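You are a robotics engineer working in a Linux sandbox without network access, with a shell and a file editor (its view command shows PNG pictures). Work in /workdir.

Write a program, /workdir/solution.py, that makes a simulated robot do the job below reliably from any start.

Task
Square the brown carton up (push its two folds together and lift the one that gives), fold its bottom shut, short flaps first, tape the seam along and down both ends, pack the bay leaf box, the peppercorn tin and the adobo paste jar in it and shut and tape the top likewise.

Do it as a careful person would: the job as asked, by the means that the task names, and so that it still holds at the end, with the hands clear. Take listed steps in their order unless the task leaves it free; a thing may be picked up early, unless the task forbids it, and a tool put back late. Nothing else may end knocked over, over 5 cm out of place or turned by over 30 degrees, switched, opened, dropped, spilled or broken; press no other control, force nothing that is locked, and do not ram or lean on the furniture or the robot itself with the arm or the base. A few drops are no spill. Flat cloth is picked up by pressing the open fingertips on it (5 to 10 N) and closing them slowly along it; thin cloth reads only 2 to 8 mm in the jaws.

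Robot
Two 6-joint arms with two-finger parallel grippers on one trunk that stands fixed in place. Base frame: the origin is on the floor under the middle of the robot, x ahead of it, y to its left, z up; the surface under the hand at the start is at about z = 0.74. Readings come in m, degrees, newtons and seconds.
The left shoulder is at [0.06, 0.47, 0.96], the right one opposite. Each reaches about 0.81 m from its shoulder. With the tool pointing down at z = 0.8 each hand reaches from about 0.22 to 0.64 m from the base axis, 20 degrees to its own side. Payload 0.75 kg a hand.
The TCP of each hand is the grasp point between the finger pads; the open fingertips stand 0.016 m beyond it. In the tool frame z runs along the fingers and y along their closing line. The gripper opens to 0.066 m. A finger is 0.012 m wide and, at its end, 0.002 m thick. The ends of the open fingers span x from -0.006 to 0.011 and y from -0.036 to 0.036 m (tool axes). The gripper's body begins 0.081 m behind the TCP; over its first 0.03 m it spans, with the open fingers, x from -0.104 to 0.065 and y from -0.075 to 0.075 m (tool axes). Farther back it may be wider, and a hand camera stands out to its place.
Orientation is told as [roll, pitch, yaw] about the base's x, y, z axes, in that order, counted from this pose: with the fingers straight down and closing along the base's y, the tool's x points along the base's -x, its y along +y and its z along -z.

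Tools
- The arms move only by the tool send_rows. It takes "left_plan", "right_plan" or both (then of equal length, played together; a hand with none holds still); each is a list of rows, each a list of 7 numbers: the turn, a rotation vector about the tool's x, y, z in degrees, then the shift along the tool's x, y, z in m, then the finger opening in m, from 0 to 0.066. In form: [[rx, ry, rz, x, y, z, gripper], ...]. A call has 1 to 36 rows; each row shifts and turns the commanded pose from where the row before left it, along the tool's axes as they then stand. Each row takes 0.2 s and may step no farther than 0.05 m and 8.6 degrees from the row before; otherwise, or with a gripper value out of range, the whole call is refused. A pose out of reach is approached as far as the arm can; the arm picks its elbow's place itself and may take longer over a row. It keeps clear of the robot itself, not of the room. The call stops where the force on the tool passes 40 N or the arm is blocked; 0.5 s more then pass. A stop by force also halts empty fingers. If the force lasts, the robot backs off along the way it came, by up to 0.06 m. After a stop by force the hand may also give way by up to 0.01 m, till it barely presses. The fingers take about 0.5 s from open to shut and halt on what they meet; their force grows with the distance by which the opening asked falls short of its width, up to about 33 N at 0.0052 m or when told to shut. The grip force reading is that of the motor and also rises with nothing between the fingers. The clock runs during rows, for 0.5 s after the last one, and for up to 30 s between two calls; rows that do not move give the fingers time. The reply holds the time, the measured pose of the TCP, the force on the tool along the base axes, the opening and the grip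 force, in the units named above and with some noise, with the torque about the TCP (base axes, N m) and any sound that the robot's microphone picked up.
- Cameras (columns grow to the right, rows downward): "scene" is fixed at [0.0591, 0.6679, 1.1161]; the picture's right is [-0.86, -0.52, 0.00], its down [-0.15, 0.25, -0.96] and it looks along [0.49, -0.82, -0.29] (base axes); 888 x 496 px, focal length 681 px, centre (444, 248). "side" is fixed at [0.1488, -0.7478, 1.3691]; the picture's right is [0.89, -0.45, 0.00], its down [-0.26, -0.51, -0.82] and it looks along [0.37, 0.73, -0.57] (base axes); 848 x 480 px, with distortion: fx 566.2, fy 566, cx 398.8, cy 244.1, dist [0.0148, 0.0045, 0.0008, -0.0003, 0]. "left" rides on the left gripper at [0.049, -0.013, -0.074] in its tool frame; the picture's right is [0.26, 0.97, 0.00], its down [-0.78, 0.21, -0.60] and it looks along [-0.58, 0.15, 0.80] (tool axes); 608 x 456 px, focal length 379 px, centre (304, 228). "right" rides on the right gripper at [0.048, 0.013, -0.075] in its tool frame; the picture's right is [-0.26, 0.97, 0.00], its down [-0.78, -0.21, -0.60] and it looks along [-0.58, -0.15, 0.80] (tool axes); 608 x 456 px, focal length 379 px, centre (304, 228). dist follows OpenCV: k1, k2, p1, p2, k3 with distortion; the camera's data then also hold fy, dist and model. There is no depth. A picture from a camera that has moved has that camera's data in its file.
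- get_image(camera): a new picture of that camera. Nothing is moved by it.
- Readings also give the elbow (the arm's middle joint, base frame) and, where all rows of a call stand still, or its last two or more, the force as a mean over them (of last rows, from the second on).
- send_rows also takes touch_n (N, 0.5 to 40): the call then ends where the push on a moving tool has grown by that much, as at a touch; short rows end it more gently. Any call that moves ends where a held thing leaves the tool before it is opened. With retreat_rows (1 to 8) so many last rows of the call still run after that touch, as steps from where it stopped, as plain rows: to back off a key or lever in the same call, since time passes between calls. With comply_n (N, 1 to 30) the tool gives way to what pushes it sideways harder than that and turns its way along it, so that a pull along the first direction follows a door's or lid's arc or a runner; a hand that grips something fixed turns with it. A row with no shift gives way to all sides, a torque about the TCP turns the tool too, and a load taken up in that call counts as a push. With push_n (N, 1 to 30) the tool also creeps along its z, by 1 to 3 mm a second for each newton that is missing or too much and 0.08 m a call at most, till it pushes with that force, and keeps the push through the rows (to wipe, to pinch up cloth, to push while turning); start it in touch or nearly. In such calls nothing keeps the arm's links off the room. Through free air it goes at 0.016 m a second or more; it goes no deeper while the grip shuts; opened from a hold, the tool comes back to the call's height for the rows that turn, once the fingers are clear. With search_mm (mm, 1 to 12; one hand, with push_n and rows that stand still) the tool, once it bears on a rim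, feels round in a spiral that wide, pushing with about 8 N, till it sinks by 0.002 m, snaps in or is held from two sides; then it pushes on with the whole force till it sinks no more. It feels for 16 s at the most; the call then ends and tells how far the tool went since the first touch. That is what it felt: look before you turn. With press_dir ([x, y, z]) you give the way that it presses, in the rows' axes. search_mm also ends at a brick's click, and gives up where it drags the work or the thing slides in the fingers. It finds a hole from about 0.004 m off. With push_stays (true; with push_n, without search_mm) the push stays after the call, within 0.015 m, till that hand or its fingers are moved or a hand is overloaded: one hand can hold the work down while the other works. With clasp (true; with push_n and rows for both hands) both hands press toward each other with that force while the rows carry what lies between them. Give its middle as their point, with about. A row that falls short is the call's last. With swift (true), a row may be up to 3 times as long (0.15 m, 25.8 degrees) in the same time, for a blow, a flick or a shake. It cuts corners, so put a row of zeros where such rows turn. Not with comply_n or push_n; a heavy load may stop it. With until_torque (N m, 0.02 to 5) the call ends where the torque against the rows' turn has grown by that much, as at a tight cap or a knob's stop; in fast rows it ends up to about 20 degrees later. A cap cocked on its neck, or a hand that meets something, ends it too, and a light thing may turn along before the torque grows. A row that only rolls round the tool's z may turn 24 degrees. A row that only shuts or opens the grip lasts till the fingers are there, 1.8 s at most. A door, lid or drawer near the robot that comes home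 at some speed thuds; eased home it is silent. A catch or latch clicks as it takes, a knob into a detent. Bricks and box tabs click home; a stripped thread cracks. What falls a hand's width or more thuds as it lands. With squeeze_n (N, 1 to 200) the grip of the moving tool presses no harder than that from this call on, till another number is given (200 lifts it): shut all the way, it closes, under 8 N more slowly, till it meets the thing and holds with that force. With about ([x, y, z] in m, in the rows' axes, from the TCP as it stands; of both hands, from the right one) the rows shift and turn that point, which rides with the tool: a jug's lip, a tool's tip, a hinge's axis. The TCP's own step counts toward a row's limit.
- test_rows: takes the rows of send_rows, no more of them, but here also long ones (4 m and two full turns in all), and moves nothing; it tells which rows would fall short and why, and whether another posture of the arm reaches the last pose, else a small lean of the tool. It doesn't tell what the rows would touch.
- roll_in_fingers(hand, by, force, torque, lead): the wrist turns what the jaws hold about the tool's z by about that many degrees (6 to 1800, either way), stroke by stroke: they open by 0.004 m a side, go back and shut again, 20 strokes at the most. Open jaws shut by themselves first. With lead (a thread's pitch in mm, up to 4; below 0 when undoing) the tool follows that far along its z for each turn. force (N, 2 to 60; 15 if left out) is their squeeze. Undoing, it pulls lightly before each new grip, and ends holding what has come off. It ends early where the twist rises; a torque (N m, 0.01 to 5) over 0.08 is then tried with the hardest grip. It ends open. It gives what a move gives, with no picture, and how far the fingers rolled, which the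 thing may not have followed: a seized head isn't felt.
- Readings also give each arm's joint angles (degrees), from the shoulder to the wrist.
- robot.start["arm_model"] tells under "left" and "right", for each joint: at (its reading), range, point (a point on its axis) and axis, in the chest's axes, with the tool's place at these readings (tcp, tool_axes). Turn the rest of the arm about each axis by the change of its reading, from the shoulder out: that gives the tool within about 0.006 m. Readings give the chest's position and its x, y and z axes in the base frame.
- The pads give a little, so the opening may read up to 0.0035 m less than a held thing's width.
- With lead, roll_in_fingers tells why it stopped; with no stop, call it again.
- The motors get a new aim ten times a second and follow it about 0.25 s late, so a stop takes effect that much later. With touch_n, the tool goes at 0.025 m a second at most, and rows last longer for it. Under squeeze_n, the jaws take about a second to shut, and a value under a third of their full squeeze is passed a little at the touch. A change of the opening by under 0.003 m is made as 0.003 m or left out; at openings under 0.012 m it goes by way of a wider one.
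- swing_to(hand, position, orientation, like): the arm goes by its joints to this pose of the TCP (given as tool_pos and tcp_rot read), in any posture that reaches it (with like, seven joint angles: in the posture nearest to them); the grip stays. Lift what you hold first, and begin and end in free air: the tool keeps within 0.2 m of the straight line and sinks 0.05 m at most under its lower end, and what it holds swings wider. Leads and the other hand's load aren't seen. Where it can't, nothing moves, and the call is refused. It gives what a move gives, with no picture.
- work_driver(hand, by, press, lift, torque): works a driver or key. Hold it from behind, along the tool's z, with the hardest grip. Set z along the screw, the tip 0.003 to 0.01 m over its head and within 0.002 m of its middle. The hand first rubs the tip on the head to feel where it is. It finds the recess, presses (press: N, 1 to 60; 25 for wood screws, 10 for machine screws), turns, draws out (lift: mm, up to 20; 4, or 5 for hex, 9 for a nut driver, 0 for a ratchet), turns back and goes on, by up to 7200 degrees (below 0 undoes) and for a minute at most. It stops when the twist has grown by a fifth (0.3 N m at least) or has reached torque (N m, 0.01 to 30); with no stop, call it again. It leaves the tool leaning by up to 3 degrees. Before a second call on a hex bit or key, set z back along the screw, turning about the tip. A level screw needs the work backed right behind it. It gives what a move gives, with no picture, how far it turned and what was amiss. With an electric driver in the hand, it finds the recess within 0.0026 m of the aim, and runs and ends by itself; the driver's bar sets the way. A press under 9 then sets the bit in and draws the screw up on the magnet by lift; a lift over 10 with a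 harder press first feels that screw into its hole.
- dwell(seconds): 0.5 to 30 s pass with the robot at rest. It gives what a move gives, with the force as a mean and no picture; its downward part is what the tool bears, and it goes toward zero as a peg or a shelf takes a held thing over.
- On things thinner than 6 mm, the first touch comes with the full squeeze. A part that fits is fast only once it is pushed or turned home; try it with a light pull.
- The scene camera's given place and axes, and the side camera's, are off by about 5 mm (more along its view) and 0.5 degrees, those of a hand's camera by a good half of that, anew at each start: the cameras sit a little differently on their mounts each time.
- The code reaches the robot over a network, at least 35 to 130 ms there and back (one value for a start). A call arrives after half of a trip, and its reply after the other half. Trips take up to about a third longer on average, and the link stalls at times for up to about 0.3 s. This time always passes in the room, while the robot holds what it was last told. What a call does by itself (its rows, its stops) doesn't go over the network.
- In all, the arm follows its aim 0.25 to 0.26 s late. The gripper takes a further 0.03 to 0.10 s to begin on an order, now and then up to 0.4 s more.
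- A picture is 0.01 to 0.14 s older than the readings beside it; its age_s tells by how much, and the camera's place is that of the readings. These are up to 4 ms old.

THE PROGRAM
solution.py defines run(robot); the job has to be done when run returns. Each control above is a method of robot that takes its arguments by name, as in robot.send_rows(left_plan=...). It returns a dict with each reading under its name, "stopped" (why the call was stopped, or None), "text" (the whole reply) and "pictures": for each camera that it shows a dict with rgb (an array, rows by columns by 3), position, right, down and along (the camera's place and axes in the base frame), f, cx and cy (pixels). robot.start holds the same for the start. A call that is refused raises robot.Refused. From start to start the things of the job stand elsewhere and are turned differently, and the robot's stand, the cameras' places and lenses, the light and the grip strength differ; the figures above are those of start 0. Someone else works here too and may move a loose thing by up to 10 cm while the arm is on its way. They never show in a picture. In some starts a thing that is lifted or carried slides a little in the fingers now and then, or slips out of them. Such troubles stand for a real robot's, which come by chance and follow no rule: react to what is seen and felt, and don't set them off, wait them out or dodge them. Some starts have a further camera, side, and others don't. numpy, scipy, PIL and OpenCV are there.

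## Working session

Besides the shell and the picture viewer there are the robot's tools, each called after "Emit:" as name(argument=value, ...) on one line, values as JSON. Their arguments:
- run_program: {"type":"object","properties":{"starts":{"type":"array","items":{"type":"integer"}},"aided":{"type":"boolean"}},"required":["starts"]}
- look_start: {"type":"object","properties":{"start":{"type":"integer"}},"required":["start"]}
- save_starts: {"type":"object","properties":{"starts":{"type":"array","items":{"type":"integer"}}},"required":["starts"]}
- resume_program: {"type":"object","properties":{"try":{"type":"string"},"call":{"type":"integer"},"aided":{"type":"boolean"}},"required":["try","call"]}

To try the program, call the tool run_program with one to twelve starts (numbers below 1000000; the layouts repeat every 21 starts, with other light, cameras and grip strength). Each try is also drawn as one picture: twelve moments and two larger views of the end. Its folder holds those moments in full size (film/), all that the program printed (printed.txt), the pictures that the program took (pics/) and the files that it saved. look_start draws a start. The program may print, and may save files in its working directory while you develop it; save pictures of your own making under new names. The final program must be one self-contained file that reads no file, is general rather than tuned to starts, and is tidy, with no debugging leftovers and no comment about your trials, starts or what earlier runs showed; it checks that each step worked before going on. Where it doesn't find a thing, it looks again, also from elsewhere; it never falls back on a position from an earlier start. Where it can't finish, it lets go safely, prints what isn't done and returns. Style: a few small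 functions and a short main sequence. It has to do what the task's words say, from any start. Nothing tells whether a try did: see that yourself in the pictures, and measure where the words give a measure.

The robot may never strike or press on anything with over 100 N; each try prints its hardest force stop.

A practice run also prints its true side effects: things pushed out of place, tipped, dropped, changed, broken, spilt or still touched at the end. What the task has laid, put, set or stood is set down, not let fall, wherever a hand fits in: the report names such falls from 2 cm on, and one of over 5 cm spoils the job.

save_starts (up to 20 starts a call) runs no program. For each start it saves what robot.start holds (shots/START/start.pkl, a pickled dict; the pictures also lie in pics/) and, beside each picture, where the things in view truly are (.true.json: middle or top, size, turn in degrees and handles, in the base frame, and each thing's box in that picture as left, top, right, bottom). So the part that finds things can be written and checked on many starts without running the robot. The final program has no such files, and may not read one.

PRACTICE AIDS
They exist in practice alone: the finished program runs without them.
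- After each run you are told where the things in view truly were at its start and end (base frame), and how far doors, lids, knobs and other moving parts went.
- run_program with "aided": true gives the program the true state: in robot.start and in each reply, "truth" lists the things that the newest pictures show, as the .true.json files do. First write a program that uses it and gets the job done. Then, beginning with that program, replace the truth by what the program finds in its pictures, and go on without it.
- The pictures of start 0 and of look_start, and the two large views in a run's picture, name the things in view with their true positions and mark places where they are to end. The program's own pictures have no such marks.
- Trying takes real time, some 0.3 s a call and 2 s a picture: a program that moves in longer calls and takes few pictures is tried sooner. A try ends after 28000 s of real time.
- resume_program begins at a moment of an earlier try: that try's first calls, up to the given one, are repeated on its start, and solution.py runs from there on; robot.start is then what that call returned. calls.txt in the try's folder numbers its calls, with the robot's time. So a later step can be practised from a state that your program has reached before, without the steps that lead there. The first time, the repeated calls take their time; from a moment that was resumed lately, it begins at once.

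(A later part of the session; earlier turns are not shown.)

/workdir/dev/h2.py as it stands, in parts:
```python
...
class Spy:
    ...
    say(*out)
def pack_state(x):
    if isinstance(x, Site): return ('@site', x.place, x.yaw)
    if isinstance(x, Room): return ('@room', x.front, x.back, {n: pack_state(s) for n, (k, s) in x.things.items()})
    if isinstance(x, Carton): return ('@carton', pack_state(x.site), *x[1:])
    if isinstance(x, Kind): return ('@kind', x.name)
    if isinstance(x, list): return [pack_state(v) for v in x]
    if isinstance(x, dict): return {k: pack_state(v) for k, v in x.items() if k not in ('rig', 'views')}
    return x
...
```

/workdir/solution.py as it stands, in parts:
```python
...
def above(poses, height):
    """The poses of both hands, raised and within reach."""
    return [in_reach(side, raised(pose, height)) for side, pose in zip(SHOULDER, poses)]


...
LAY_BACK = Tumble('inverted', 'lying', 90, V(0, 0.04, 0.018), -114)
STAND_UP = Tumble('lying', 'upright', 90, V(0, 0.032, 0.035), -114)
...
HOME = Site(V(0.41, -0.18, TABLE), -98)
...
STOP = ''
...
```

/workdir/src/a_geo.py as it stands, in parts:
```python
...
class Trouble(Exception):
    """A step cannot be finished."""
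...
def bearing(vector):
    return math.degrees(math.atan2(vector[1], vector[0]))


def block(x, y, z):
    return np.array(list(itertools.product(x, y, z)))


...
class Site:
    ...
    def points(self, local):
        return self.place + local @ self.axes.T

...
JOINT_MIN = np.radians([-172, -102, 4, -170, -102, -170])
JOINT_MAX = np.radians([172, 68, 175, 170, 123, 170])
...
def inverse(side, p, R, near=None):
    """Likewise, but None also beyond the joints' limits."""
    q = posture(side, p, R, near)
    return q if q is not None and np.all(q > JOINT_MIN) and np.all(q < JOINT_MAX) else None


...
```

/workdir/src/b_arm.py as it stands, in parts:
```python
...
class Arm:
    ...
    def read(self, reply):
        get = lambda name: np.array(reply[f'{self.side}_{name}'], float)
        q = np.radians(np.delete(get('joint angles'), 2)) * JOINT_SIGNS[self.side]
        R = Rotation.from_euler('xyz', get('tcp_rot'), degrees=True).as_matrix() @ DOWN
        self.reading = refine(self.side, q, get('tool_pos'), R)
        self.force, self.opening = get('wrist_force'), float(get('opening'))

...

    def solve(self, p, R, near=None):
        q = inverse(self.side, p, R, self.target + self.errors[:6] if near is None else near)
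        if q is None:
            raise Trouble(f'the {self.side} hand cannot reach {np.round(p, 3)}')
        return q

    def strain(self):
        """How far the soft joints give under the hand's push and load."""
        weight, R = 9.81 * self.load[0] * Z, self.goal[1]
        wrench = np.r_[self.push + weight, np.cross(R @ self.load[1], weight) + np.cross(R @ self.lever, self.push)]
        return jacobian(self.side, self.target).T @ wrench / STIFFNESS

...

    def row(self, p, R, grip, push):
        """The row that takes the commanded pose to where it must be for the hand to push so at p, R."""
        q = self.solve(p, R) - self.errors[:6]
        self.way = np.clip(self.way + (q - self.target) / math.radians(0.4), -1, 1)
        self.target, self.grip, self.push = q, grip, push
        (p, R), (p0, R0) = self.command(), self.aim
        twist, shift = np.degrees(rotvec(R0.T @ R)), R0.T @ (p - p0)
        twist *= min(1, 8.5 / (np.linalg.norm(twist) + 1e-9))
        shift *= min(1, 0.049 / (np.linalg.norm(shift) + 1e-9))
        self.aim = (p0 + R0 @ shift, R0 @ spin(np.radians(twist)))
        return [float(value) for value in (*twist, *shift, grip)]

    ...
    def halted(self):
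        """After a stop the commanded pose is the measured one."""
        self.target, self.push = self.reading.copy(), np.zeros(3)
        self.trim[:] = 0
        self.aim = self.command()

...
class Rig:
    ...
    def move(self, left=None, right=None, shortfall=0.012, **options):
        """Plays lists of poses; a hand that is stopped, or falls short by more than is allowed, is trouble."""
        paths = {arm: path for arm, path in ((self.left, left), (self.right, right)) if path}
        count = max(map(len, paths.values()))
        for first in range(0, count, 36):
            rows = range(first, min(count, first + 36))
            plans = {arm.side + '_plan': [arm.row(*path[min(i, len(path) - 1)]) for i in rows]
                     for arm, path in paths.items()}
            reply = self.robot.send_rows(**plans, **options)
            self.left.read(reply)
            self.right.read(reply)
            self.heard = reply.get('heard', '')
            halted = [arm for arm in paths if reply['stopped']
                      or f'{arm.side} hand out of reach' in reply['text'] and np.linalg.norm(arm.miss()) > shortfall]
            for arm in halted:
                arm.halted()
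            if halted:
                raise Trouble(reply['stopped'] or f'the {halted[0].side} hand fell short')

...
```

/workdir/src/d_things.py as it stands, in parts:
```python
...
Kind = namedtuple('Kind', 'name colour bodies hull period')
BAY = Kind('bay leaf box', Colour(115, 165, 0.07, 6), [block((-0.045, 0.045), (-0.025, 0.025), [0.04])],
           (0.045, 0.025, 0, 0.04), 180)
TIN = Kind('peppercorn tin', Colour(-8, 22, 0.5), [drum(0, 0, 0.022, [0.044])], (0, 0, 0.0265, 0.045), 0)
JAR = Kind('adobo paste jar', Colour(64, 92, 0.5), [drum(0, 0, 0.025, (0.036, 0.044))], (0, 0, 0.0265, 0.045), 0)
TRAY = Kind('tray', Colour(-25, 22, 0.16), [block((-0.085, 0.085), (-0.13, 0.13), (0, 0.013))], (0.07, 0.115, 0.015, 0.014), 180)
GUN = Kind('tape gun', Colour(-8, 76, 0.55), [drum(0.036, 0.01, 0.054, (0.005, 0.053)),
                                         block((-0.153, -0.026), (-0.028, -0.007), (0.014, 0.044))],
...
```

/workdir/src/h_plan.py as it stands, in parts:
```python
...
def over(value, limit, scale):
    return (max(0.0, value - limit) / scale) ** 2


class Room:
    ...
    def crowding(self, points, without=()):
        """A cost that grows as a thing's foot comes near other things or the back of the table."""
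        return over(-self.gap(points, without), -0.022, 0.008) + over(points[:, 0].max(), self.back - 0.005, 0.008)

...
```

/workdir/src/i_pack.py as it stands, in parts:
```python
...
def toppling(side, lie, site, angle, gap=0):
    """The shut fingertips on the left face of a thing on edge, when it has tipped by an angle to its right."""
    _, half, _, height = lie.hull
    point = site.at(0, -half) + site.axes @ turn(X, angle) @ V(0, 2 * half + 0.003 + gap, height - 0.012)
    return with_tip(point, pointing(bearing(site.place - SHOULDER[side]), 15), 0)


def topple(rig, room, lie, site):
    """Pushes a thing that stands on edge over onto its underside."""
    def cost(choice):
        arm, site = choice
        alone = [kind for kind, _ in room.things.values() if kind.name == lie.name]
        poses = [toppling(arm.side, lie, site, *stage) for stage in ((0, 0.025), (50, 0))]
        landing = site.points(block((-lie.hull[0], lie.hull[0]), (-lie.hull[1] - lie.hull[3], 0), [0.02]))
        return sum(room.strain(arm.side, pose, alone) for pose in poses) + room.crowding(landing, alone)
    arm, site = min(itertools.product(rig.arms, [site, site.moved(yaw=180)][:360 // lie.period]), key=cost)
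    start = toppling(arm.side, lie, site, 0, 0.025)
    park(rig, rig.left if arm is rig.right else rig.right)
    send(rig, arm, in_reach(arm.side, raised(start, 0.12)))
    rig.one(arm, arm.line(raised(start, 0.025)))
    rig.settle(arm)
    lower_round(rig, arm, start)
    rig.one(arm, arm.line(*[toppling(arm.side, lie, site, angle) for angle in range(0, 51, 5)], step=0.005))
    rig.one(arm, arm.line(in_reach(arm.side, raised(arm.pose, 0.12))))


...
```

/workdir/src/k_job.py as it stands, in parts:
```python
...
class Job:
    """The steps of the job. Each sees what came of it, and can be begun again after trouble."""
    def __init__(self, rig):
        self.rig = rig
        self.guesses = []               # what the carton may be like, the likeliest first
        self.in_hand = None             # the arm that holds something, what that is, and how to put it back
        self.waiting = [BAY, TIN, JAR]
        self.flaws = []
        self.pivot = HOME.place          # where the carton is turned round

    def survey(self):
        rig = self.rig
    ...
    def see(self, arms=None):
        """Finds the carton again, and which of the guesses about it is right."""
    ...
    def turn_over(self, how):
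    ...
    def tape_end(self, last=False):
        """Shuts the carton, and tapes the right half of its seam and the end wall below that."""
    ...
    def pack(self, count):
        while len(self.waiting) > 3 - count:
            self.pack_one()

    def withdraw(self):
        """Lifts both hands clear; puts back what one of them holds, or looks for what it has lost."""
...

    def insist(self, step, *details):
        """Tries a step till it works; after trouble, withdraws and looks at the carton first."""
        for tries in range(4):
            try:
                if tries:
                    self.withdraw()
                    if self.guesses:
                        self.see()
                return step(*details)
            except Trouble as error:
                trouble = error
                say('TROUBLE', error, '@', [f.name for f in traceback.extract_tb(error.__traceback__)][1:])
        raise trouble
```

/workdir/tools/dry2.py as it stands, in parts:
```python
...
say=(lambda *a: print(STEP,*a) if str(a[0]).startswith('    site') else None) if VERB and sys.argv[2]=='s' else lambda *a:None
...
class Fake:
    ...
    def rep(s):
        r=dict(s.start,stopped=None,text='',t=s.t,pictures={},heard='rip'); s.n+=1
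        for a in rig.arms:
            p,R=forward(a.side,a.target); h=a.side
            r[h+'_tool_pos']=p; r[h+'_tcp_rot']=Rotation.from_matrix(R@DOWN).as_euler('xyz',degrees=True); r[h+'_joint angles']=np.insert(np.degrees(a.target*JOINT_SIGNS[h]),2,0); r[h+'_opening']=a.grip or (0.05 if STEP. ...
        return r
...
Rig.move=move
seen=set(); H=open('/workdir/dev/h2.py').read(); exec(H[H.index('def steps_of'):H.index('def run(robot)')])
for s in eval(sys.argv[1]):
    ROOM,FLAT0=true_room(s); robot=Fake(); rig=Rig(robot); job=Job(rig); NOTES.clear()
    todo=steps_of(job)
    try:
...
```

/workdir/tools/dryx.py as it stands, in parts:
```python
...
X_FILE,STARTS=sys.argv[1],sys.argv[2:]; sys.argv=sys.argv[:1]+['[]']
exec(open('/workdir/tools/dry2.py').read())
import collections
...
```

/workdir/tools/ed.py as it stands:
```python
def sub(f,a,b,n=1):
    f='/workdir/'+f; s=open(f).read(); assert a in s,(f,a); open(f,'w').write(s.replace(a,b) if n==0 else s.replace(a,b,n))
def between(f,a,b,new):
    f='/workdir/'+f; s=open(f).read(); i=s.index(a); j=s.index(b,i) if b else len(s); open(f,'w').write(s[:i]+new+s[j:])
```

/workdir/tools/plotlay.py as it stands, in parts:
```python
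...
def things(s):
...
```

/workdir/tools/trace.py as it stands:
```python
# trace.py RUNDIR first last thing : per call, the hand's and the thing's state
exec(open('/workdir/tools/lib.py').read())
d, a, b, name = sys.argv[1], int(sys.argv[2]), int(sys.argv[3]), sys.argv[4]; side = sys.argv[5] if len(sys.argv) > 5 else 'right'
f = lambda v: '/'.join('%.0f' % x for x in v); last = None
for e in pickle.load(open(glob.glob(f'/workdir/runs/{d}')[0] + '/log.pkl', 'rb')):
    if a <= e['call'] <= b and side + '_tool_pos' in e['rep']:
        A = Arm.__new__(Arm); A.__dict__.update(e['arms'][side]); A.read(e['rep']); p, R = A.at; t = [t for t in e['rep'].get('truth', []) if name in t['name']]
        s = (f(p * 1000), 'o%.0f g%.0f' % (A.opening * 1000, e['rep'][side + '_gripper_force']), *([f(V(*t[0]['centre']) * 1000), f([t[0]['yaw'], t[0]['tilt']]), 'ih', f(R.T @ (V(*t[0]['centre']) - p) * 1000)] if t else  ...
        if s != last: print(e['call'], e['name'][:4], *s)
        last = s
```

```bash
cd /workdir; for d in runs/073_start*; do echo "== ${d##*start}"; awk '/CHECKPOINT note/{f=1} /CHECKPOINT gun/{f=0} f' $d/log.txt | grep -E "TEST|STATE|TROUBLE|FAILED|Error|h 0.1 " | sed -e 's/red //; s/tape gun//; s/call.*//' | cut -c1-120 | head -9; done
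```

```text
== 399
   TEST gun 3
   STATE  [0.462, -0.534, 0.789] 17.0 90 
      saw  [ 0.493 -0.521] 16.6 err [31 13] -0.4  share 0.67 views 2 h 0.1 px 22379
      saw  [ 0.494 -0.523] -163.7 err [32 11] -0.7  share 0.29 views 2 h 0.1 px 17107
      saw  [ 0.516 -0.656] 6.3 err [32  5] 9.3  share 0.35 views 2 h 0.1 px 5776
      saw  [ 0.516 -0.663] -173.6 err [32 -2] 9.4  share 0.25 views 2 h 0.1 px 3781
   STATE  [0.484, -0.661, 0.769] -3.0 0 
   STATE  [0.515, -0.537, 0.769] 25.0 0 
== 400
   TEST gun 0
   STATE  [0.435, -0.703, 0.769] -5.0 0 
      saw  [ 0.483 -0.69 ] 8.8 err [48 13] 13.8  share 0.20 views 2 h 0.1 px 10835
      saw  [ 0.477 -0.688] -169.5 err [42 15] 15.5  share 0.17 views 2 h 0.1 px 12691
   STATE  [0.435, -0.703, 0.769] -5.0 0 
   STATE  [0.481, -0.643, 0.769] 0.0 0 
== 401
   TEST gun 1
   STATE  [0.425, -0.532, 0.769] -8.0 0 
      saw  [ 0.464 -0.536] 4.5 err [39 -4] 12.5  share 0.18 views 2 h 0.1 px 6233
      saw  [ 0.464 -0.534] -172.7 err [39 -2] 15.3  share 0.23 views 2 h 0.1 px 9180
   STATE  [0.425, -0.532, 0.769] -8.0 0 
   STATE  [0.507, -0.499, 0.769] -1.0 0 
== 402
   TEST gun 2
   STATE  [0.34, -0.457, 0.777] 69.0 173 
      saw  [ 0.235 -0.726] 152.4 err [-105 -269] 83.4  share 0.10 views 2 h 0.1 px -5675
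TROUBLE the  was not found
   STATE  [0.34, -0.457, 0.777] 69.0 173 
TROUBLE the  was not found @ ['gun_test', 'return_gun', 'look_for', 'search']
== 403
   TEST gun 3
   STATE  [0.481, -0.526, 0.789] -16.0 90 
      saw  [ 0.518 -0.54 ] 162.8 err [ 37 -14] -1.2  share 0.34 views 2 h 0.1 px 9119
      saw  [ 0.517 -0.543] -15.7 err [ 36 -17] 0.3  share 0.32 views 2 h 0.1 px 9392
      saw  [ 0.517 -0.54 ] -16.1 err [ 36 -14] -0.1  share 0.51 views 2 h 0.1 px 12059
      saw  [ 0.568 -0.559] 159.4 err [ 87 -33] -4.6  share 0.35 views 2 h 0.1 px 10653
      saw  [ 0.474 -0.644] -184.7 err [33 -1] 26.3  share 0.21 views 2 h 0.1 px 14829
      saw  [ 0.472 -0.641] 182.4 err [31  2] 33.4  share 0.30 views 2 h 0.1 px 17607
   STATE  [0.441, -0.643, 0.769] -31.0 0 
== 404
   TEST gun 0
   STATE  [0.46, -0.696, 0.769] -13.0 0 
      saw  [ 0.496 -0.695] -0.5 err [36  1] 12.5  share 0.23 views 2 h 0.1 px 12524
      saw  [ 0.492 -0.691] 180.1 err [32  5] 13.1  share 0.18 views 2 h 0.1 px 14126
   STATE  [0.46, -0.696, 0.769] -13.0 0 
   STATE  [0.488, -0.631, 0.769] -21.0 0 
== 405
   TEST gun 1
   STATE  [0.372, -0.561, 0.769] 2.0 0 
      saw  [ 0.407 -0.556] 14.7 err [35  5] 12.7  share 0.18 views 2 h 0.1 px 9989
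      saw  [ 0.4   -0.554] -162.7 err [28  7] 15.3  share 0.20 views 2 h 0.1 px 12696
   STATE  [0.372, -0.561, 0.769] 2.0 0 
   STATE  [0.428, -0.502, 0.769] 0.0 0 
== 406
   TEST gun 2
   STATE  [0.343, -0.506, 0.767] 60.0 176 
      saw  [ 0.27  -0.693] 151.6 err [ -73 -187] -88.4  share 0.23 views 2 h 0.1 px -4386
      saw  [ 0.36  -0.476] 50.5 err [17 30] -9.5  share 0.24 views 2 h 0.1 px -2364
      saw  [ 0.374 -0.506] -140.9 err [31  0] -20.9  share 0.18 views 2 h 0.1 px -3399
TROUBLE the  was not found
   STATE  [0.343, -0.506, 0.767] 60.0 176 
TROUBLE the  was not found @ ['gun_test', 'return_gun', 'look_for', 'search']
== 407
   TEST gun 3
   STATE  [0.388, -0.474, 0.789] -19.0 90 
      saw  [ 0.355 -0.466] 167.8 err [-33   8] 6.8  share 0.21 views 2 h 0.1 px 4761
      saw  [ 0.469 -0.504] 153.9 err [ 81 -30] -7.1  share 0.21 views 2 h 0.1 px 4575
      saw  [ 0.356 -0.466] 168.3 err [-32   8] 7.3  share 0.19 views 2 h 0.1 px 6907
      saw  [ 0.469 -0.503] 156.4 err [ 81 -29] -4.6  share 0.24 views 2 h 0.1 px 6856
      saw  [ 0.356 -0.469] 173.0 err [-32   5] 12.0  share 0.32 views 2 h 0.1 px 4169
      saw  [ 0.471 -0.501] 159.8 err [ 83 -27] -1.2  share 0.29 views 2 h 0.1 px 3522
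      saw  [ 0.356 -0.469] 172.7 err [-32   5] 11.7  share 0.25 views 2 h 0.1 px 687
== 408
   TEST gun 0
   STATE  [0.434, -0.63, 0.769] 20.0 0 
      saw  [ 0.474 -0.615] 27.1 err [40 15] 7.1  share 0.20 views 2 h 0.1 px 10141
      saw  [ 0.469 -0.616] -150.0 err [35 14] 10.0  share 0.17 views 2 h 0.1 px 12838
   STATE  [0.434, -0.63, 0.769] 20.0 0 
   STATE  [0.453, -0.592, 0.769] 5.0 0 
== 409
   TEST gun 1
   STATE  [0.433, -0.497, 0.769] -8.0 0 
      saw  [ 0.476 -0.493] 3.1 err [43  4] 11.1  share 0.19 views 2 h 0.1 px 9196
      saw  [ 0.471 -0.492] -176.2 err [38  5] 11.8  share 0.18 views 2 h 0.1 px 11768
   STATE  [0.433, -0.497, 0.769] -8.0 0 
   STATE  [0.461, -0.464, 0.769] -10.0 0 
== 410
   TEST gun 2
   STATE  [0.367, -0.51, 0.768] 73.0 176 
      saw  [ 0.312 -0.465] -93.6 err [-55  45] 13.4  share 0.31 views 2 h 0.1 px -302
      saw  [ 0.448 -0.341] 76.1 err [ 81 169] 3.1  share 0.55 views 2 h 0.1 px 1052
      saw  [ 0.455 -0.34 ] -105.8 err [ 88 170] 1.2  share 0.52 views 2 h 0.1 px 1079
      saw  [ 0.402 -0.466] 105.4 err [35 44] 32.4  share 0.15 views 2 h 0.1 px -9902
      saw  [ 0.415 -0.514] 105.3 err [48 -4] 32.3  share 0.16 views 2 h 0.1 px -4925
      saw  [ 0.408 -0.547] -90.3 err [ 41 -37] 16.7  share 0.29 views 2 h 0.1 px 757
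      saw  [ 0.384 -0.484] -124.0 err [17 26] -17.0  share 0.14 views 2 h 0.1 px -6382
```

```bash
cd /workdir; for s in 403 407 410; do echo "== $s"; awk '/CHECKPOINT note/{f=1} /CHECKPOINT gun/{f=0} f' runs/073_start$s/log.txt | grep -E "TEST|STATE|TROUBLE|FAILED|Error|h 0.06 |miss" | sed -e 's/red //; s/tape gun//; s/call.*//' | cut -c1-120 | tail -n +3| head -16; done
```

```text
== 403
      miss [-2. -2. -0.]
   TEST gun 3
   STATE  [0.481, -0.526, 0.789] -16.0 90 
      saw  [ 0.551 -0.551] 152.5 err [ 70 -25] -11.5  share 0.14 views 2 h 0.06 px 2384
      saw  [ 0.48  -0.528] -31.8 err [-1 -2] -15.8  share 0.18 views 2 h 0.06 px 2738
      miss [-1. -0.  0.]
      saw  [ 0.441 -0.646] -30.0 err [ 0 -3] 1.0  share 0.71 views 2 h 0.06 px 23054
   STATE  [0.441, -0.643, 0.769] -31.0 0 
      saw  [ 0.44  -0.647] -31.5 err [-1 -4] -0.5  share 0.75 views 2 h 0.06 px 22200
      saw  [ 0.44  -0.647] -31.6 err [-1 -4] -0.6  share 0.76 views 2 h 0.06 px 22000
      saw  [ 0.44  -0.646] -31.1 err [-1 -3] -0.1  share 0.61 views 1 h 0.06 px 28690
      miss [ 2. -1.  1.]
      saw  [ 0.528 -0.554] -0.5 err [ 1 -4] -0.5  share 0.81 views 2 h 0.06 px 23035
   STATE  [0.527, -0.55, 0.769] 0.0 0 
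== 407
      miss [2. 2. 1.]
   TEST gun 3
   STATE  [0.388, -0.474, 0.789] -19.0 90 
      saw  [ 0.46  -0.477] 159.8 err [72 -3] -1.2  share 0.12 views 2 h 0.06 px -3161
      saw  [ 0.436 -0.474] -24.8 err [48  0] -5.8  share 0.18 views 2 h 0.06 px 3066
      saw  [ 0.441 -0.469] -21.0 err [53  5] -2.0  share 0.21 views 2 h 0.06 px 383
      saw  [ 0.387 -0.459] -29.6 err [-1 15] -10.6  share 0.23 views 2 h 0.06 px -1520
      saw  [ 0.393 -0.436] -9.9 err [ 5 38] 9.1  share 0.25 views 2 h 0.06 px -2776
      miss [-2.  0. -1.]
      saw  [ 0.332 -0.584] -46.1 err [-4 -2] 0.9  share 0.65 views 2 h 0.06 px 24118
   STATE  [0.336, -0.582, 0.769] -47.0 0 
      saw  [ 0.333 -0.581] -47.3 err [-3  1] -0.3  share 0.67 views 2 h 0.06 px 21534
      saw  [ 0.334 -0.581] -47.2 err [-2  1] -0.2  share 0.65 views 2 h 0.06 px 21503
      saw  [ 0.332 -0.58 ] -47.5 err [-4  2] -0.5  share 0.63 views 1 h 0.06 px 28526
      miss [ 0.  1. -1.]
      saw  [ 0.456 -0.545] -0.6 err [-1  1] -0.6  share 0.76 views 2 h 0.06 px 22980
== 410
      miss [-1. -3.  0.]
   TEST gun 2
   STATE  [0.367, -0.51, 0.768] 73.0 176 
      saw  [ 0.325 -0.495] 72.9 err [-42  15] -0.1  share 0.76 views 2 h 0.06 px 495
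      miss [ 1. -1. -0.]
TROUBLE the  was not found
   STATE  [0.367, -0.51, 0.768] 73.0 176 
TROUBLE the  was not found @ ['gun_test', 'return_gun', 'look_for', 'search']
```

```bash
cd /workdir; for d in runs/073_start*; do echo "== ${d##*start}"; awk '/CHECKPOINT gun/{f=1} f' $d/log.txt | grep -E "TEST|STATE|TROUBLE|FAILED|Error|kept|miss" | sed -e 's/bay leaf box/bay/; s/peppercorn //; s/adobo paste //; s/call.*//; s/Grasp(side=//; s/, azimuth.*//; s/^ *//' | cut -c1-90 | head -14 | tr '\n' '|'; echo; done
```

```text
== 399
TEST bay end 'left'|miss [-0.  1. -3.]|kept bay 63532 0.02|STATE bay [0.339, -0.002, 0.758] 88.0 0 |STATE bay [0.339, -0.002, 0.758] 88.0 0 |TEST jar straight 'left'|miss [-0.  1. -1.]|kept jar 30089 0.01|STATE jar [0.415, 0.035, 0.761] -87.0 0 |STATE jar [0.415, 0.035, 0.761] -87.0 0 |
== 400
TEST bay side 'left'|miss [-1. -0. -1.]|kept bay 18875 0.00|TROUBLE the left hand cannot reach [0.316 0.045 0.86 ] @ ['goods_test', 'one', 'one', 'mov|TROUBLE the left hand fell short|TEST tin straight 'left'|TROUBLE the left hand cannot reach [0.34  0.031 0.904] @ ['goods_test', 'look_for', 'searc|TROUBLE the left hand cannot reach [0.318 0.018 0.898]|
== 401
TEST bay weak 'left'|miss [-1. -0.  1.]|kept bay 66491 0.01|miss [-1. -2. -5.]|kept bay 65130 0.05|STATE bay [0.331, 0.065, 0.758] 56.0 0 |TEST jar end 'left'|miss [ 1.  0. -0.]|kept jar 28359 0.01|TROUBLE the left hand cannot reach [0.405 0.035 0.859] @ ['goods_test', 'one', 'one', 'mov|TROUBLE the left hand fell short|
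== 402
TEST bay end 'right'|miss [ 1. -2.  0.]|kept bay 21730 0.00|STATE bay [0.304, -0.017, 0.758] -117.0 0 |STATE bay [0.304, -0.017, 0.758] -117.0 0 |TEST tin straight 'left'|miss [-2. -1.  1.]|TROUBLE stopped in row 10 (left hand): the held thing left the tool; the commanded pose is|
== 403
TEST bay side 'right'|miss [-1.  1.  1.]|kept bay 4161 0.01|STATE bay [0.324, 0.078, 0.785] 134.0 90 |miss [-0.  1. -2.]|TROUBLE the right arm cannot swing: it found no way there; nothing moved|STATE bay [0.234, -0.213, 0.025] -135.0 90 |TEST jar straight 'left'|miss [0. 1. 1.]|kept jar 30647 0.00|STATE jar [0.403, 0.022, 0.761] -175.0 0 |STATE jar [0.403, 0.022, 0.761] -175.0 0 |
== 404
TEST bay weak 'left'|miss [-2.  3. -1.]|kept bay 53339 0.00|miss [1. 2. 2.]|kept bay 43445 0.02|STATE bay [0.295, 0.035, 0.758] 56.0 0 |TEST tin end 'left'|miss [-1.  1.  0.]|kept tin 24315 0.02|STATE tin [0.354, 0.176, 0.77] -70.0 89 |STATE tin [0.354, 0.176, 0.77] -70.0 89 |
== 405
TEST bay end 'left'|miss [-2.  3. -1.]|kept bay 63633 0.02|STATE bay [0.244, 0.037, 0.758] 22.0 0 |STATE bay [0.244, 0.037, 0.758] 22.0 0 |TEST jar straight 'left'|miss [2. 1. 1.]|kept jar 29713 0.00|STATE jar [0.336, 0.056, 0.761] 97.0 0 |STATE jar [0.336, 0.056, 0.761] 97.0 0 |
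== 406
TEST bay side 'left'|miss [-1.  1.  0.]|kept bay 71220 0.03|TROUBLE the left hand cannot reach [0.299 0.065 0.86 ] @ ['goods_test', 'one', 'one', 'mov|TROUBLE the left hand fell short|TEST tin straight 'left'|TROUBLE the left hand cannot reach [0.321 0.047 0.923] @ ['goods_test', 'look_for', 'searc|TROUBLE the left hand cannot reach [0.327 0.046 0.921]|
== 407
TEST bay weak 'left'|miss [ 1. -2.  2.]|kept bay 59572 0.00|TROUBLE the right hand cannot reach [0.524 0.149 0.971]|STATE bay [0.529, 0.133, 0.758] -86.0 0 |TEST jar end 'left'|miss [ 1.  2. -1.]|kept jar 27968 0.01|STATE jar [0.363, 0.079, 0.77] -6.0 89 |STATE jar [0.363, 0.079, 0.77] -6.0 89 |
== 408
TEST bay end 'left'|miss [-1. -2. -1.]|kept bay 73584 0.00|STATE bay [0.331, 0.025, 0.758] -100.0 0 |STATE bay [0.331, 0.025, 0.758] -100.0 0 |TEST tin straight 'left'|miss [-2.  0. -2.]|kept tin 27757 0.10|STATE tin [0.423, 0.03, 0.764] 78.0 0 |STATE tin [0.423, 0.03, 0.764] 78.0 0 |
== 409
TEST bay side 'left'|miss [ 1.  0. -0.]|kept bay 28090 0.01|TROUBLE the left hand cannot reach [0.4   0.126 0.851] @ ['goods_test', 'one', 'one', 'mov|TROUBLE the left hand fell short|TEST jar straight 'left'|TROUBLE the left hand cannot reach [0.444 0.125 0.911] @ ['goods_test', 'look_for', 'searc|TROUBLE the left hand cannot reach [0.426 0.094 0.902]|
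== 410
TEST bay weak 'left'|miss [-2.  0. -0.]|kept bay 69143 0.01|miss [ 0. -2. -0.]|kept bay 53875 0.02|STATE bay [0.348, 0.072, 0.758] -126.0 0 |TEST tin end 'left'|miss [-0.  1. -2.]|kept tin 28267 0.05|STATE tin [0.426, -0.029, 0.761] 60.0 0 |STATE tin [0.426, -0.029, 0.761] 60.0 0 |
```

```bash
cd /workdir; awk '/CHECKPOINT gun/{f=1} f' runs/073_start403/log.txt | cut -c1-200 | sed -e 's/ w [0-9.]* b .* |/ |/' | head -24;  awk '/CHECKPOINT bay/{f=1} f' runs/073_start402/log.txt | cut -c1-200 | sed -e 's/ w [0-9.]* b .* |/ |/' | head -12
```

```text
CHECKPOINT gun 124 204.3
   TEST bay leaf box side Grasp(side='right', azimuth=31.47791206058335, tilt=48, along=-0.025, lean=0, veer=0) 2.4873494014370796 0.040000000000000036
      saw bay leaf box [0.538 0.067] -148.3 err [-3 -1] 0.7  share 0.82 views 2 h 0.04 px 6973
      saw bay leaf box [0.541 0.067] -149.0 err [ 0 -1] -0.0  share 0.73 views 1 h 0.04 px 20475
      saw bay leaf box [0.541 0.067] -147.5 err [ 0 -1] 1.5  share 0.64 views 1 h 0.04 px 13538
      miss [-1.  1.  1.]
[138] gripped t=224 l:e-2/2/-2 F1/0/-0 o66 r:e2/1/1 F-1/-2/3 o49 | 542/68/762 -148/0 in hand -9/-0/24 
[140] lifted t=229 l:e-2/2/-2 F1/-0/0 o66 r:e-1/-0/-3 F1/2/-6 o49 | 541/66/958 -149/0 in hand -10/-1/25 
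      kept bay leaf box 4161 0.01
   STATE bay leaf box [0.324, 0.078, 0.785] 134.0 90 call 145 145
      saw bay leaf box [0.32  0.097] -52.9 err [-4 19] -6.9  share 0.28 views 2 h 0.04 px 3555
      saw bay leaf box [0.332 0.098] -108.3 err [ 8 20] -62.3  share 0.25 views 2 h 0.05 px 3633
      saw bay leaf box [0.322 0.076] -38.4 err [-2 -2] 7.6  share 0.98 views 2 h 0.09 px 6960
      miss [-0.  1. -2.]
    call 162 heard: thud
    call 164 right hand out of reach, approached as far as the arm can: row 23 (row 23: the arm would meet the other arm; short by 0.007 m and 1.0 degrees)
    REPOSTURE right [-7. -1.  1. -1.  0.  3.]
TROUBLE the right arm cannot swing: it found no way there; nothing moved
   STATE bay leaf box [0.234, -0.213, 0.025] -135.0 90 call 164 164
CHECKPOINT bay 164 279.8
   TEST adobo paste jar straight Grasp(side='left', azimuth=-32.595963868643885, tilt=5, along=0, lean=0, veer=0) 0.012345679012345678 0.2500000000000001
    REPOSTURE right [ 8.  3. -2. -0.  0.  0.]
      saw adobo paste jar [0.469 0.209] -180.0 err [ 1 -2]   share 0.81 views 2 h 0.045 px 4856
      saw adobo paste jar [0.469 0.207] -180.0 err [ 1 -4]   share 0.70 views 1 h 0.045 px 16377
CHECKPOINT bay 129 212.6
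   TEST peppercorn tin straight Grasp(side='left', azimuth=-39.96199003109635, tilt=5, along=0, lean=0, veer=0) 0.024325729910573878 0.5184149354088854
      saw peppercorn tin [0.505 0.1  ] -180.0 err [4 2]   share 1.00 views 2 h 0.045 px 2947
      saw peppercorn tin [0.507 0.098] -180.0 err [6 0]   share 1.00 views 1 h 0.045 px 8390
      saw peppercorn tin [0.507 0.098] -180.0 err [6 0]   share 0.96 views 1 h 0.045 px 10642
      miss [-2. -1.  1.]
[146] gripped t=236 l:e1/1/-0 F1/-2/3 o51 r:e-1/1/0 F4/-1/1 o66 | 503/99/764 -124/0 in hand 5/-3/11 
    call 148 stopped in row 10 (left hand): the held thing left the tool; the commanded pose is now the measured one
TROUBLE stopped in row 10 (left hand): the held thing left the tool; the commanded pose is now the measured one @ ['goods_test', 'pick', 'one', 'one', 'move']
      saw peppercorn tin [0.516 0.113] -180.0 err [3 1]   share 1.00 views 2 h 0.045 px 2879
CHECKPOINT round 155 248.8
```

```bash
cd /workdir; python3 tools/trace.py 073_start403 152 164 bay right;  python3 tools/trace.py 073_start403 152 163 bay left; python3 tools/trace.py 073_start402 144 149 pepper left; grep front runs/073*/log.txt | grep back | cut -c10-60 | tr '\n' ' '
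```

```text
153 send 329/-558/1080 o66 g0 324/78/785 134/90 ih 5/635/296  
154 send 329/-558/1079 o66 g0 324/78/785 134/90 ih 7/634/298  
157 send 328/-558/1079 o66 g0 324/78/785 134/90 ih 7/634/298  
158 send 328/-558/1079 o66 g0 324/78/785 134/90 ih 7/634/299  
159 send 328/-558/1079 o66 g0 324/78/785 134/90 ih 8/634/298  
162 send 328/-557/1079 o66 g0 234/-213/25 -135/90 ih 99/337/1056 thud 
163 send 328/-557/1079 o66 g0 234/-213/25 -135/90 ih 99/337/1056  
164 send 369/-55/1032 o65 g0 234/-213/25 -135/90 ih -364/431/860  
153 send 328/424/1100 o66 g0 324/78/785 134/90 ih 10/-348/312  
154 send 347/115/952 o0 g18 324/78/785 134/90 ih 25/-39/166  
155 send 347/116/855 o0 g18 324/78/785 134/90 ih -1/-40/73  
156 send 348/114/857 o0 g17 324/78/785 134/90 ih 2/-40/75  
157 send 351/114/861 o0 g17 324/78/785 134/90 ih 5/-43/77  
158 send 349/114/860 o0 g18 324/78/785 134/90 ih 4/-40/77  
159 send 349/113/836 o0 g17 324/78/785 134/90 ih -2/-40/53  
160 send 350/115/833 o0 g17 324/78/785 134/90 ih -4/-42/50  
161 send 349/115/835 o0 g17 324/78/785 134/90 ih -3/-41/52  
162 send 287/38/835 o0 g18 234/-213/25 -135/90 ih 34/-185/828 thud 
163 send 286/38/956 o0 g17 234/-213/25 -135/90 ih 65/-180/947  
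144 send 505/97/775 o66 g0 501/98/764 -125/0 ih 4/-2/11  
145 send 507/99/777 o66 g0 501/98/764 -125/0 ih 5/-4/12  
146 send 508/99/776 o51 g14 503/99/764 -124/0 ih 5/-3/11  
148 send 508/99/857 o28 g0 513/112/764 -120/0 ih 12/12/92  row 10 (left hand): the held 
149 send 462/139/1013 o0 g26 513/112/764 -120/0 ih -42/10/252  
start399/log.txt:    front 0.290 back 0.630 (0.630) start400/log.txt:    front 0.290 back 0.629 (0.629) start401/log.txt:    front 0.290 back 0.641 (0.641) start402/log.txt:    front 0.290 back 0.591 (0.591) start403/log.txt:    front 0.290 back 0.679 (0.679) start404/log.txt:    front 0.180 back 0.594 (0.594) start405/log.txt:    front 0.255 back 0.581 (0.581) start406/log.txt:    front 0.259 back 0.668 (0.668) start407/log.txt:    front 0.290 back 0.590 (0.590) start408/log.txt:    front 0.290 back 0.634 (0.634) start409/log.txt:    front 0.290 back 0.571 (0.571) start410/log.txt:    front 0.290 back 0.626 (0.626) 
```

```bash
cd /workdir; cat > /tmp/e3.py <<'E'
exec(open('/workdir/tools/ed.py').read())
between('src/b_arm.py','    def solve(self, p, R','    def strain(self):','''    def solve(self, p, R, near):
        q = inverse(self.side, p, R, near)
        if q is None:
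            raise Trouble(f'the {self.side} hand cannot reach {np.round(p, 3)}')
        return q

    def steps(self, path):
        """A path in joint readings, with the opening and push at each."""
        q, steps = self.target + self.errors[:6], []
        for p, R, grip, push in path:
            q = self.solve(p, R, q)
            steps.append((q - self.errors[:6], grip, push))
        return steps

''')
sub('src/b_arm.py','''    def row(self, p, R, grip, push):
        """The row that takes the commanded pose to where it must be for the hand to push so at p, R."""
        q = self.solve(p, R) - self.errors[:6]
''','''    def row(self, q, grip, push):
        """The row that takes the commanded pose to where it must be for the hand to push so at q."""
''')
sub('src/b_arm.py','paths = {arm: path for arm, path in ((self.left, left), (self.right, right)) if path}','paths = {arm: arm.steps(path) for arm, path in zip(self.arms, (left, right)) if path}')
sub('src/b_arm.py','''        self.target, self.push = self.reading.copy(), np.zeros(3)
''','''        q = np.clip(self.reading + self.errors[:6], JOINT_MIN + 0.01, JOINT_MAX - 0.01)
        self.target, self.push = self.reading.copy(), np.zeros(3)
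''')
sub('src/b_arm.py','''        q = np.clip(self.reading + self.errors[:6], JOINT_MIN + 0.01, JOINT_MAX - 0.01)
''','')
sub('src/i_pack.py','''    def cost(choice):
        arm, site = choice
        alone = [kind for kind, _ in room.things.values() if kind.name == lie.name]
        poses = [toppling(arm.side, lie, site, *stage) for stage in ((0, 0.025), (50, 0))]
        landing = site.points(block((-lie.hull[0], lie.hull[0]), (-lie.hull[1] - lie.hull[3], 0), [0.02]))
        return sum(room.strain(arm.side, pose, alone) for pose in poses) + room.crowding(landing, alone)
''','''    length, half, _, height = lie.hull
    last, alone = bearing((height, 2 * half)) + 12, [room.things[lie.name][0]]

    def cost(choice):
        arm, site = choice
        poses = [toppling(arm.side, lie, site, *stage) for stage in ((0, 0.025), (last, 0))]
        landing = site.points(block((-length, length), (-half - height - 0.02, 0), [0.02]))
        return (sum(room.strain(arm.side, pose, alone) for pose in poses) + room.crowding(landing, alone)
                + over(room.front, landing[:, 0].min(), 0.002))
''')
sub('src/i_pack.py','for angle in range(0, 51, 5)]','for angle in np.linspace(0, last, 9)]')
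E
python3 /tmp/e3.py; grep -n "solve(" src/*.py | cut -c1-140; sed -n '/^def inverse/,/^def refine/p' src/a_geo.py
```

```text
src/a_geo.py:183:    return q + np.linalg.solve(J.T @ J + 1e-4 * np.eye(6), J.T @ np.r_[p - p0, 0.1 * rotvec(R @ R0.T)])
src/b_arm.py:77:    def solve(self, p, R, near):
src/b_arm.py:87:            q = self.solve(p, R, q)
src/b_arm.py:140:        first, last = self.target + self.errors[:6], self.solve(p, R, near)
def inverse(side, p, R, near=None):
    """Likewise, but None also beyond the joints' limits."""
    q = posture(side, p, R, near)
    return q if q is not None and np.all(q > JOINT_MIN) and np.all(q < JOINT_MAX) else None


def refine(side, q, p, R):
```

```bash
cd /workdir; cat > src/z_main.py <<'E'


def steps_of(job):
    return [('finding the things', job.survey),
            ('making room', job.make_room),
            ('squaring the carton up', job.square_up),
            ('turning its bottom up', job.upend),
            ('shutting its bottom and taping one end', job.tape_end),
            ('turning it round', job.turn_round),
            ('taping the other end of its bottom', job.tape_end),
            ('laying it on its side', lambda: job.turn_over(LAY_BACK)),
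            ('standing it up', lambda: job.turn_over(STAND_UP)),
            *[(f'packing thing {count} of 3', lambda count=count: job.pack(count)) for count in (1, 2, 3)],
            ('shutting its top and taping one end', job.tape_end),
            ('turning it round again', job.turn_round),
            ('taping the other end of its top', lambda: job.tape_end(last=True)),
            ('putting the tape gun back', job.return_gun)]


def run(robot):
    job = Job(Rig(robot))
    steps = steps_of(job)
    try:
        while steps:
            job.insist(steps[0][1])
            del steps[0]
    except Trouble as trouble:
        print(f'Stopped, as {trouble}. Not done:', '; '.join(name for name, _ in steps))
        job.give_up()
    for flaw in job.flaws:
        print('Not sure to be right:', flaw)
    if not steps and not job.flaws:
        print('The carton is packed, and taped below and above.')
E
cat > /tmp/e4.py <<'E'
exec(open('/workdir/tools/ed.py').read())
s=open('/workdir/src/k_job.py').read().rstrip('\n')
i=s.index('    def insist(')
s=s[:i]+'''    def insist(self, step):
        """Tries a step till it works; after trouble, withdraws and looks at the carton first."""
        for tries in range(5):
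            try:
                if tries:
                    self.withdraw()
                    if self.guesses:
                        self.see()
                return step()
            except Trouble as error:
                trouble = error
                say('TROUBLE', error, '@', [f.name for f in traceback.extract_tb(error.__traceback__)][1:])
        raise trouble

    def give_up(self):
        """Puts down what is held, returns the gun if that can be done, and takes the hands away."""
        for step in (self.withdraw, self.gun_home and self.return_gun, self.withdraw):
            try:
                if step:
                    step()
            except Trouble as trouble:
                print('Not cleared away, as', trouble)
'''
open('/workdir/src/k_job.py','w').write(s)
sub('src/k_job.py','''        self.pivot = HOME.place          # where the carton is turned round
''','''        self.pivot = HOME.place         # where the carton is turned round
        self.room = self.carton = self.views = self.landing = self.gun_home = self.parking = None
''')
between('dev/h2.py','def pack_state(x):',None,'''NAMES_OF_STEPS = 'survey plan square upend b_tape1 b_spin b_tape2 back stand pack1 pack2 pack3 t_tape1 t_spin t_tape2 gun'.split()
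real_run, real_insist, RealRig = run, Job.insist, Rig
def insist(job, step):
    SPY.job = job; real_insist(job, step); name = NAMES_OF_STEPS.pop(0); say('CHECKPOINT', name, SPY.n, 't=%.0f' % SPY.rep['t'])
    if name == STOP: raise SystemError('stop')
Job.insist = insist
def Rig(robot):
    SPY.rig = RealRig(robot); return SPY.rig
def run(robot):
    global SPY
    SPY = Spy(robot)
    try: real_run(SPY)
    except Exception: say('FAILED', *[l for l in traceback.format_exc().split('\\n') if 'File' in l or 'Error' in l or 'Trouble' in l][-6:], sep='\\n')
    finally: pickle.dump(SPY.log, open('log.pkl', 'wb'))
''')
sub('tools/dry2.py',"H=open('/workdir/dev/h2.py').read(); exec(H[H.index('def steps_of'):H.index('def run(robot)')])","exec(open('/workdir/src/z_main.py').read()); NM='survey plan square upend b_tape1 b_spin b_tape2 back stand pack1 pack2 pack3 t_tape1 t_spin t_tape2 gun'.split()")
sub('tools/dry2.py',"todo=steps_of(job)","todo=[(n,f) for n,(_,f) in zip(NM,steps_of(job))]")
E
cp dev/h2.py old/h2_072.py; python3 /tmp/e4.py; cat > mk.sh <<'E'
#!/bin/sh
# dev build; STOP=name from the environment
cd /workdir; { cat src/[a-z]_*.py dev/h2.py; echo "STOP = '$STOP'"; } > solution.py; python3 -c "import ast;ast.parse(open('solution.py').read())"
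E
./mk.sh; ./dry | cut -c1-330
```

```text
FAILED survey [' "/workdir/src/d_survey.py", line 10, in send', ' "/workdir/src/b_arm.py", line 189, in travel', 'le "/workdir/tools/dry2.py", line 67, in move'] 'NoneType' object has no attribute 'things'
# 0 t 0 calls 0 
FAILED survey [' "/workdir/src/d_survey.py", line 10, in send', ' "/workdir/src/b_arm.py", line 189, in travel', 'le "/workdir/tools/dry2.py", line 67, in move'] 'NoneType' object has no attribute 'things'
# 2 t 0 calls 0 
FAILED survey [' "/workdir/src/d_survey.py", line 10, in send', ' "/workdir/src/b_arm.py", line 189, in travel', 'le "/workdir/tools/dry2.py", line 67, in move'] 'NoneType' object has no attribute 'things'
# 4 t 0 calls 0 
FAILED survey [' "/workdir/src/d_survey.py", line 10, in send', ' "/workdir/src/b_arm.py", line 189, in travel', 'le "/workdir/tools/dry2.py", line 67, in move'] 'NoneType' object has no attribute 'things'
# 6 t 0 calls 0 
FAILED survey [' "/workdir/src/d_survey.py", line 10, in send', ' "/workdir/src/b_arm.py", line 189, in travel', 'le "/workdir/tools/dry2.py", line 67, in move'] 'NoneType' object has no attribute 'things'
# 8 t 0 calls 0 
FAILED survey [' "/workdir/src/d_survey.py", line 10, in send', ' "/workdir/src/b_arm.py", line 189, in travel', 'le "/workdir/tools/dry2.py", line 67, in move'] 'NoneType' object has no attribute 'things'
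# 10 t 0 calls 0 
FAILED survey [' "/workdir/src/d_survey.py", line 10, in send', ' "/workdir/src/b_arm.py", line 189, in travel', 'le "/workdir/tools/dry2.py", line 67, in move'] 'NoneType' object has no attribute 'things'
# 12 t 0 calls 0 
FAILED survey [' "/workdir/src/d_survey.py", line 10, in send', ' "/workdir/src/b_arm.py", line 189, in travel', 'le "/workdir/tools/dry2.py", line 67, in move'] 'NoneType' object has no attribute 'things'
# 14 t 0 calls 0 
FAILED survey [' "/workdir/src/d_survey.py", line 10, in send', ' "/workdir/src/b_arm.py", line 189, in travel', 'le "/workdir/tools/dry2.py", line 67, in move'] 'NoneType' object has no attribute 'things'
# 16 t 0 calls 0 
FAILED survey [' "/workdir/src/d_survey.py", line 10, in send', ' "/workdir/src/b_arm.py", line 189, in travel', 'le "/workdir/tools/dry2.py", line 67, in move'] 'NoneType' object has no attribute 'things'
# 18 t 0 calls 0 
FAILED survey [' "/workdir/src/d_survey.py", line 10, in send', ' "/workdir/src/b_arm.py", line 189, in travel', 'le "/workdir/tools/dry2.py", line 67, in move'] 'NoneType' object has no attribute 'things'
# 20 t 0 calls 0 
FAILED survey [' "/workdir/src/d_survey.py", line 10, in send', ' "/workdir/src/b_arm.py", line 189, in travel', 'le "/workdir/tools/dry2.py", line 67, in move'] 'NoneType' object has no attribute 'things'
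# 1 t 0 calls 0 
FAILED survey [' "/workdir/src/d_survey.py", line 10, in send', ' "/workdir/src/b_arm.py", line 189, in travel', 'le "/workdir/tools/dry2.py", line 67, in move'] 'NoneType' object has no attribute 'things'
# 3 t 0 calls 0 
FAILED survey [' "/workdir/src/d_survey.py", line 10, in send', ' "/workdir/src/b_arm.py", line 189, in travel', 'le "/workdir/tools/dry2.py", line 67, in move'] 'NoneType' object has no attribute 'things'
# 5 t 0 calls 0 
FAILED survey [' "/workdir/src/d_survey.py", line 10, in send', ' "/workdir/src/b_arm.py", line 189, in travel', 'le "/workdir/tools/dry2.py", line 67, in move'] 'NoneType' object has no attribute 'things'
# 7 t 0 calls 0 
FAILED survey [' "/workdir/src/d_survey.py", line 10, in send', ' "/workdir/src/b_arm.py", line 189, in travel', 'le "/workdir/tools/dry2.py", line 67, in move'] 'NoneType' object has no attribute 'things'
# 9 t 0 calls 0 
FAILED survey [' "/workdir/src/d_survey.py", line 10, in send', ' "/workdir/src/b_arm.py", line 189, in travel', 'le "/workdir/tools/dry2.py", line 67, in move'] 'NoneType' object has no attribute 'things'
# 11 t 0 calls 0 
FAILED survey [' "/workdir/src/d_survey.py", line 10, in send', ' "/workdir/src/b_arm.py", line 189, in travel', 'le "/workdir/tools/dry2.py", line 67, in move'] 'NoneType' object has no attribute 'things'
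# 13 t 0 calls 0 
FAILED survey [' "/workdir/src/d_survey.py", line 10, in send', ' "/workdir/src/b_arm.py", line 189, in travel', 'le "/workdir/tools/dry2.py", line 67, in move'] 'NoneType' object has no attribute 'things'
# 15 t 0 calls 0 
FAILED survey [' "/workdir/src/d_survey.py", line 10, in send', ' "/workdir/src/b_arm.py", line 189, in travel', 'le "/workdir/tools/dry2.py", line 67, in move'] 'NoneType' object has no attribute 'things'
# 17 t 0 calls 0 
FAILED survey [' "/workdir/src/d_survey.py", line 10, in send', ' "/workdir/src/b_arm.py", line 189, in travel', 'le "/workdir/tools/dry2.py", line 67, in move'] 'NoneType' object has no attribute 'things'
# 19 t 0 calls 0 
```

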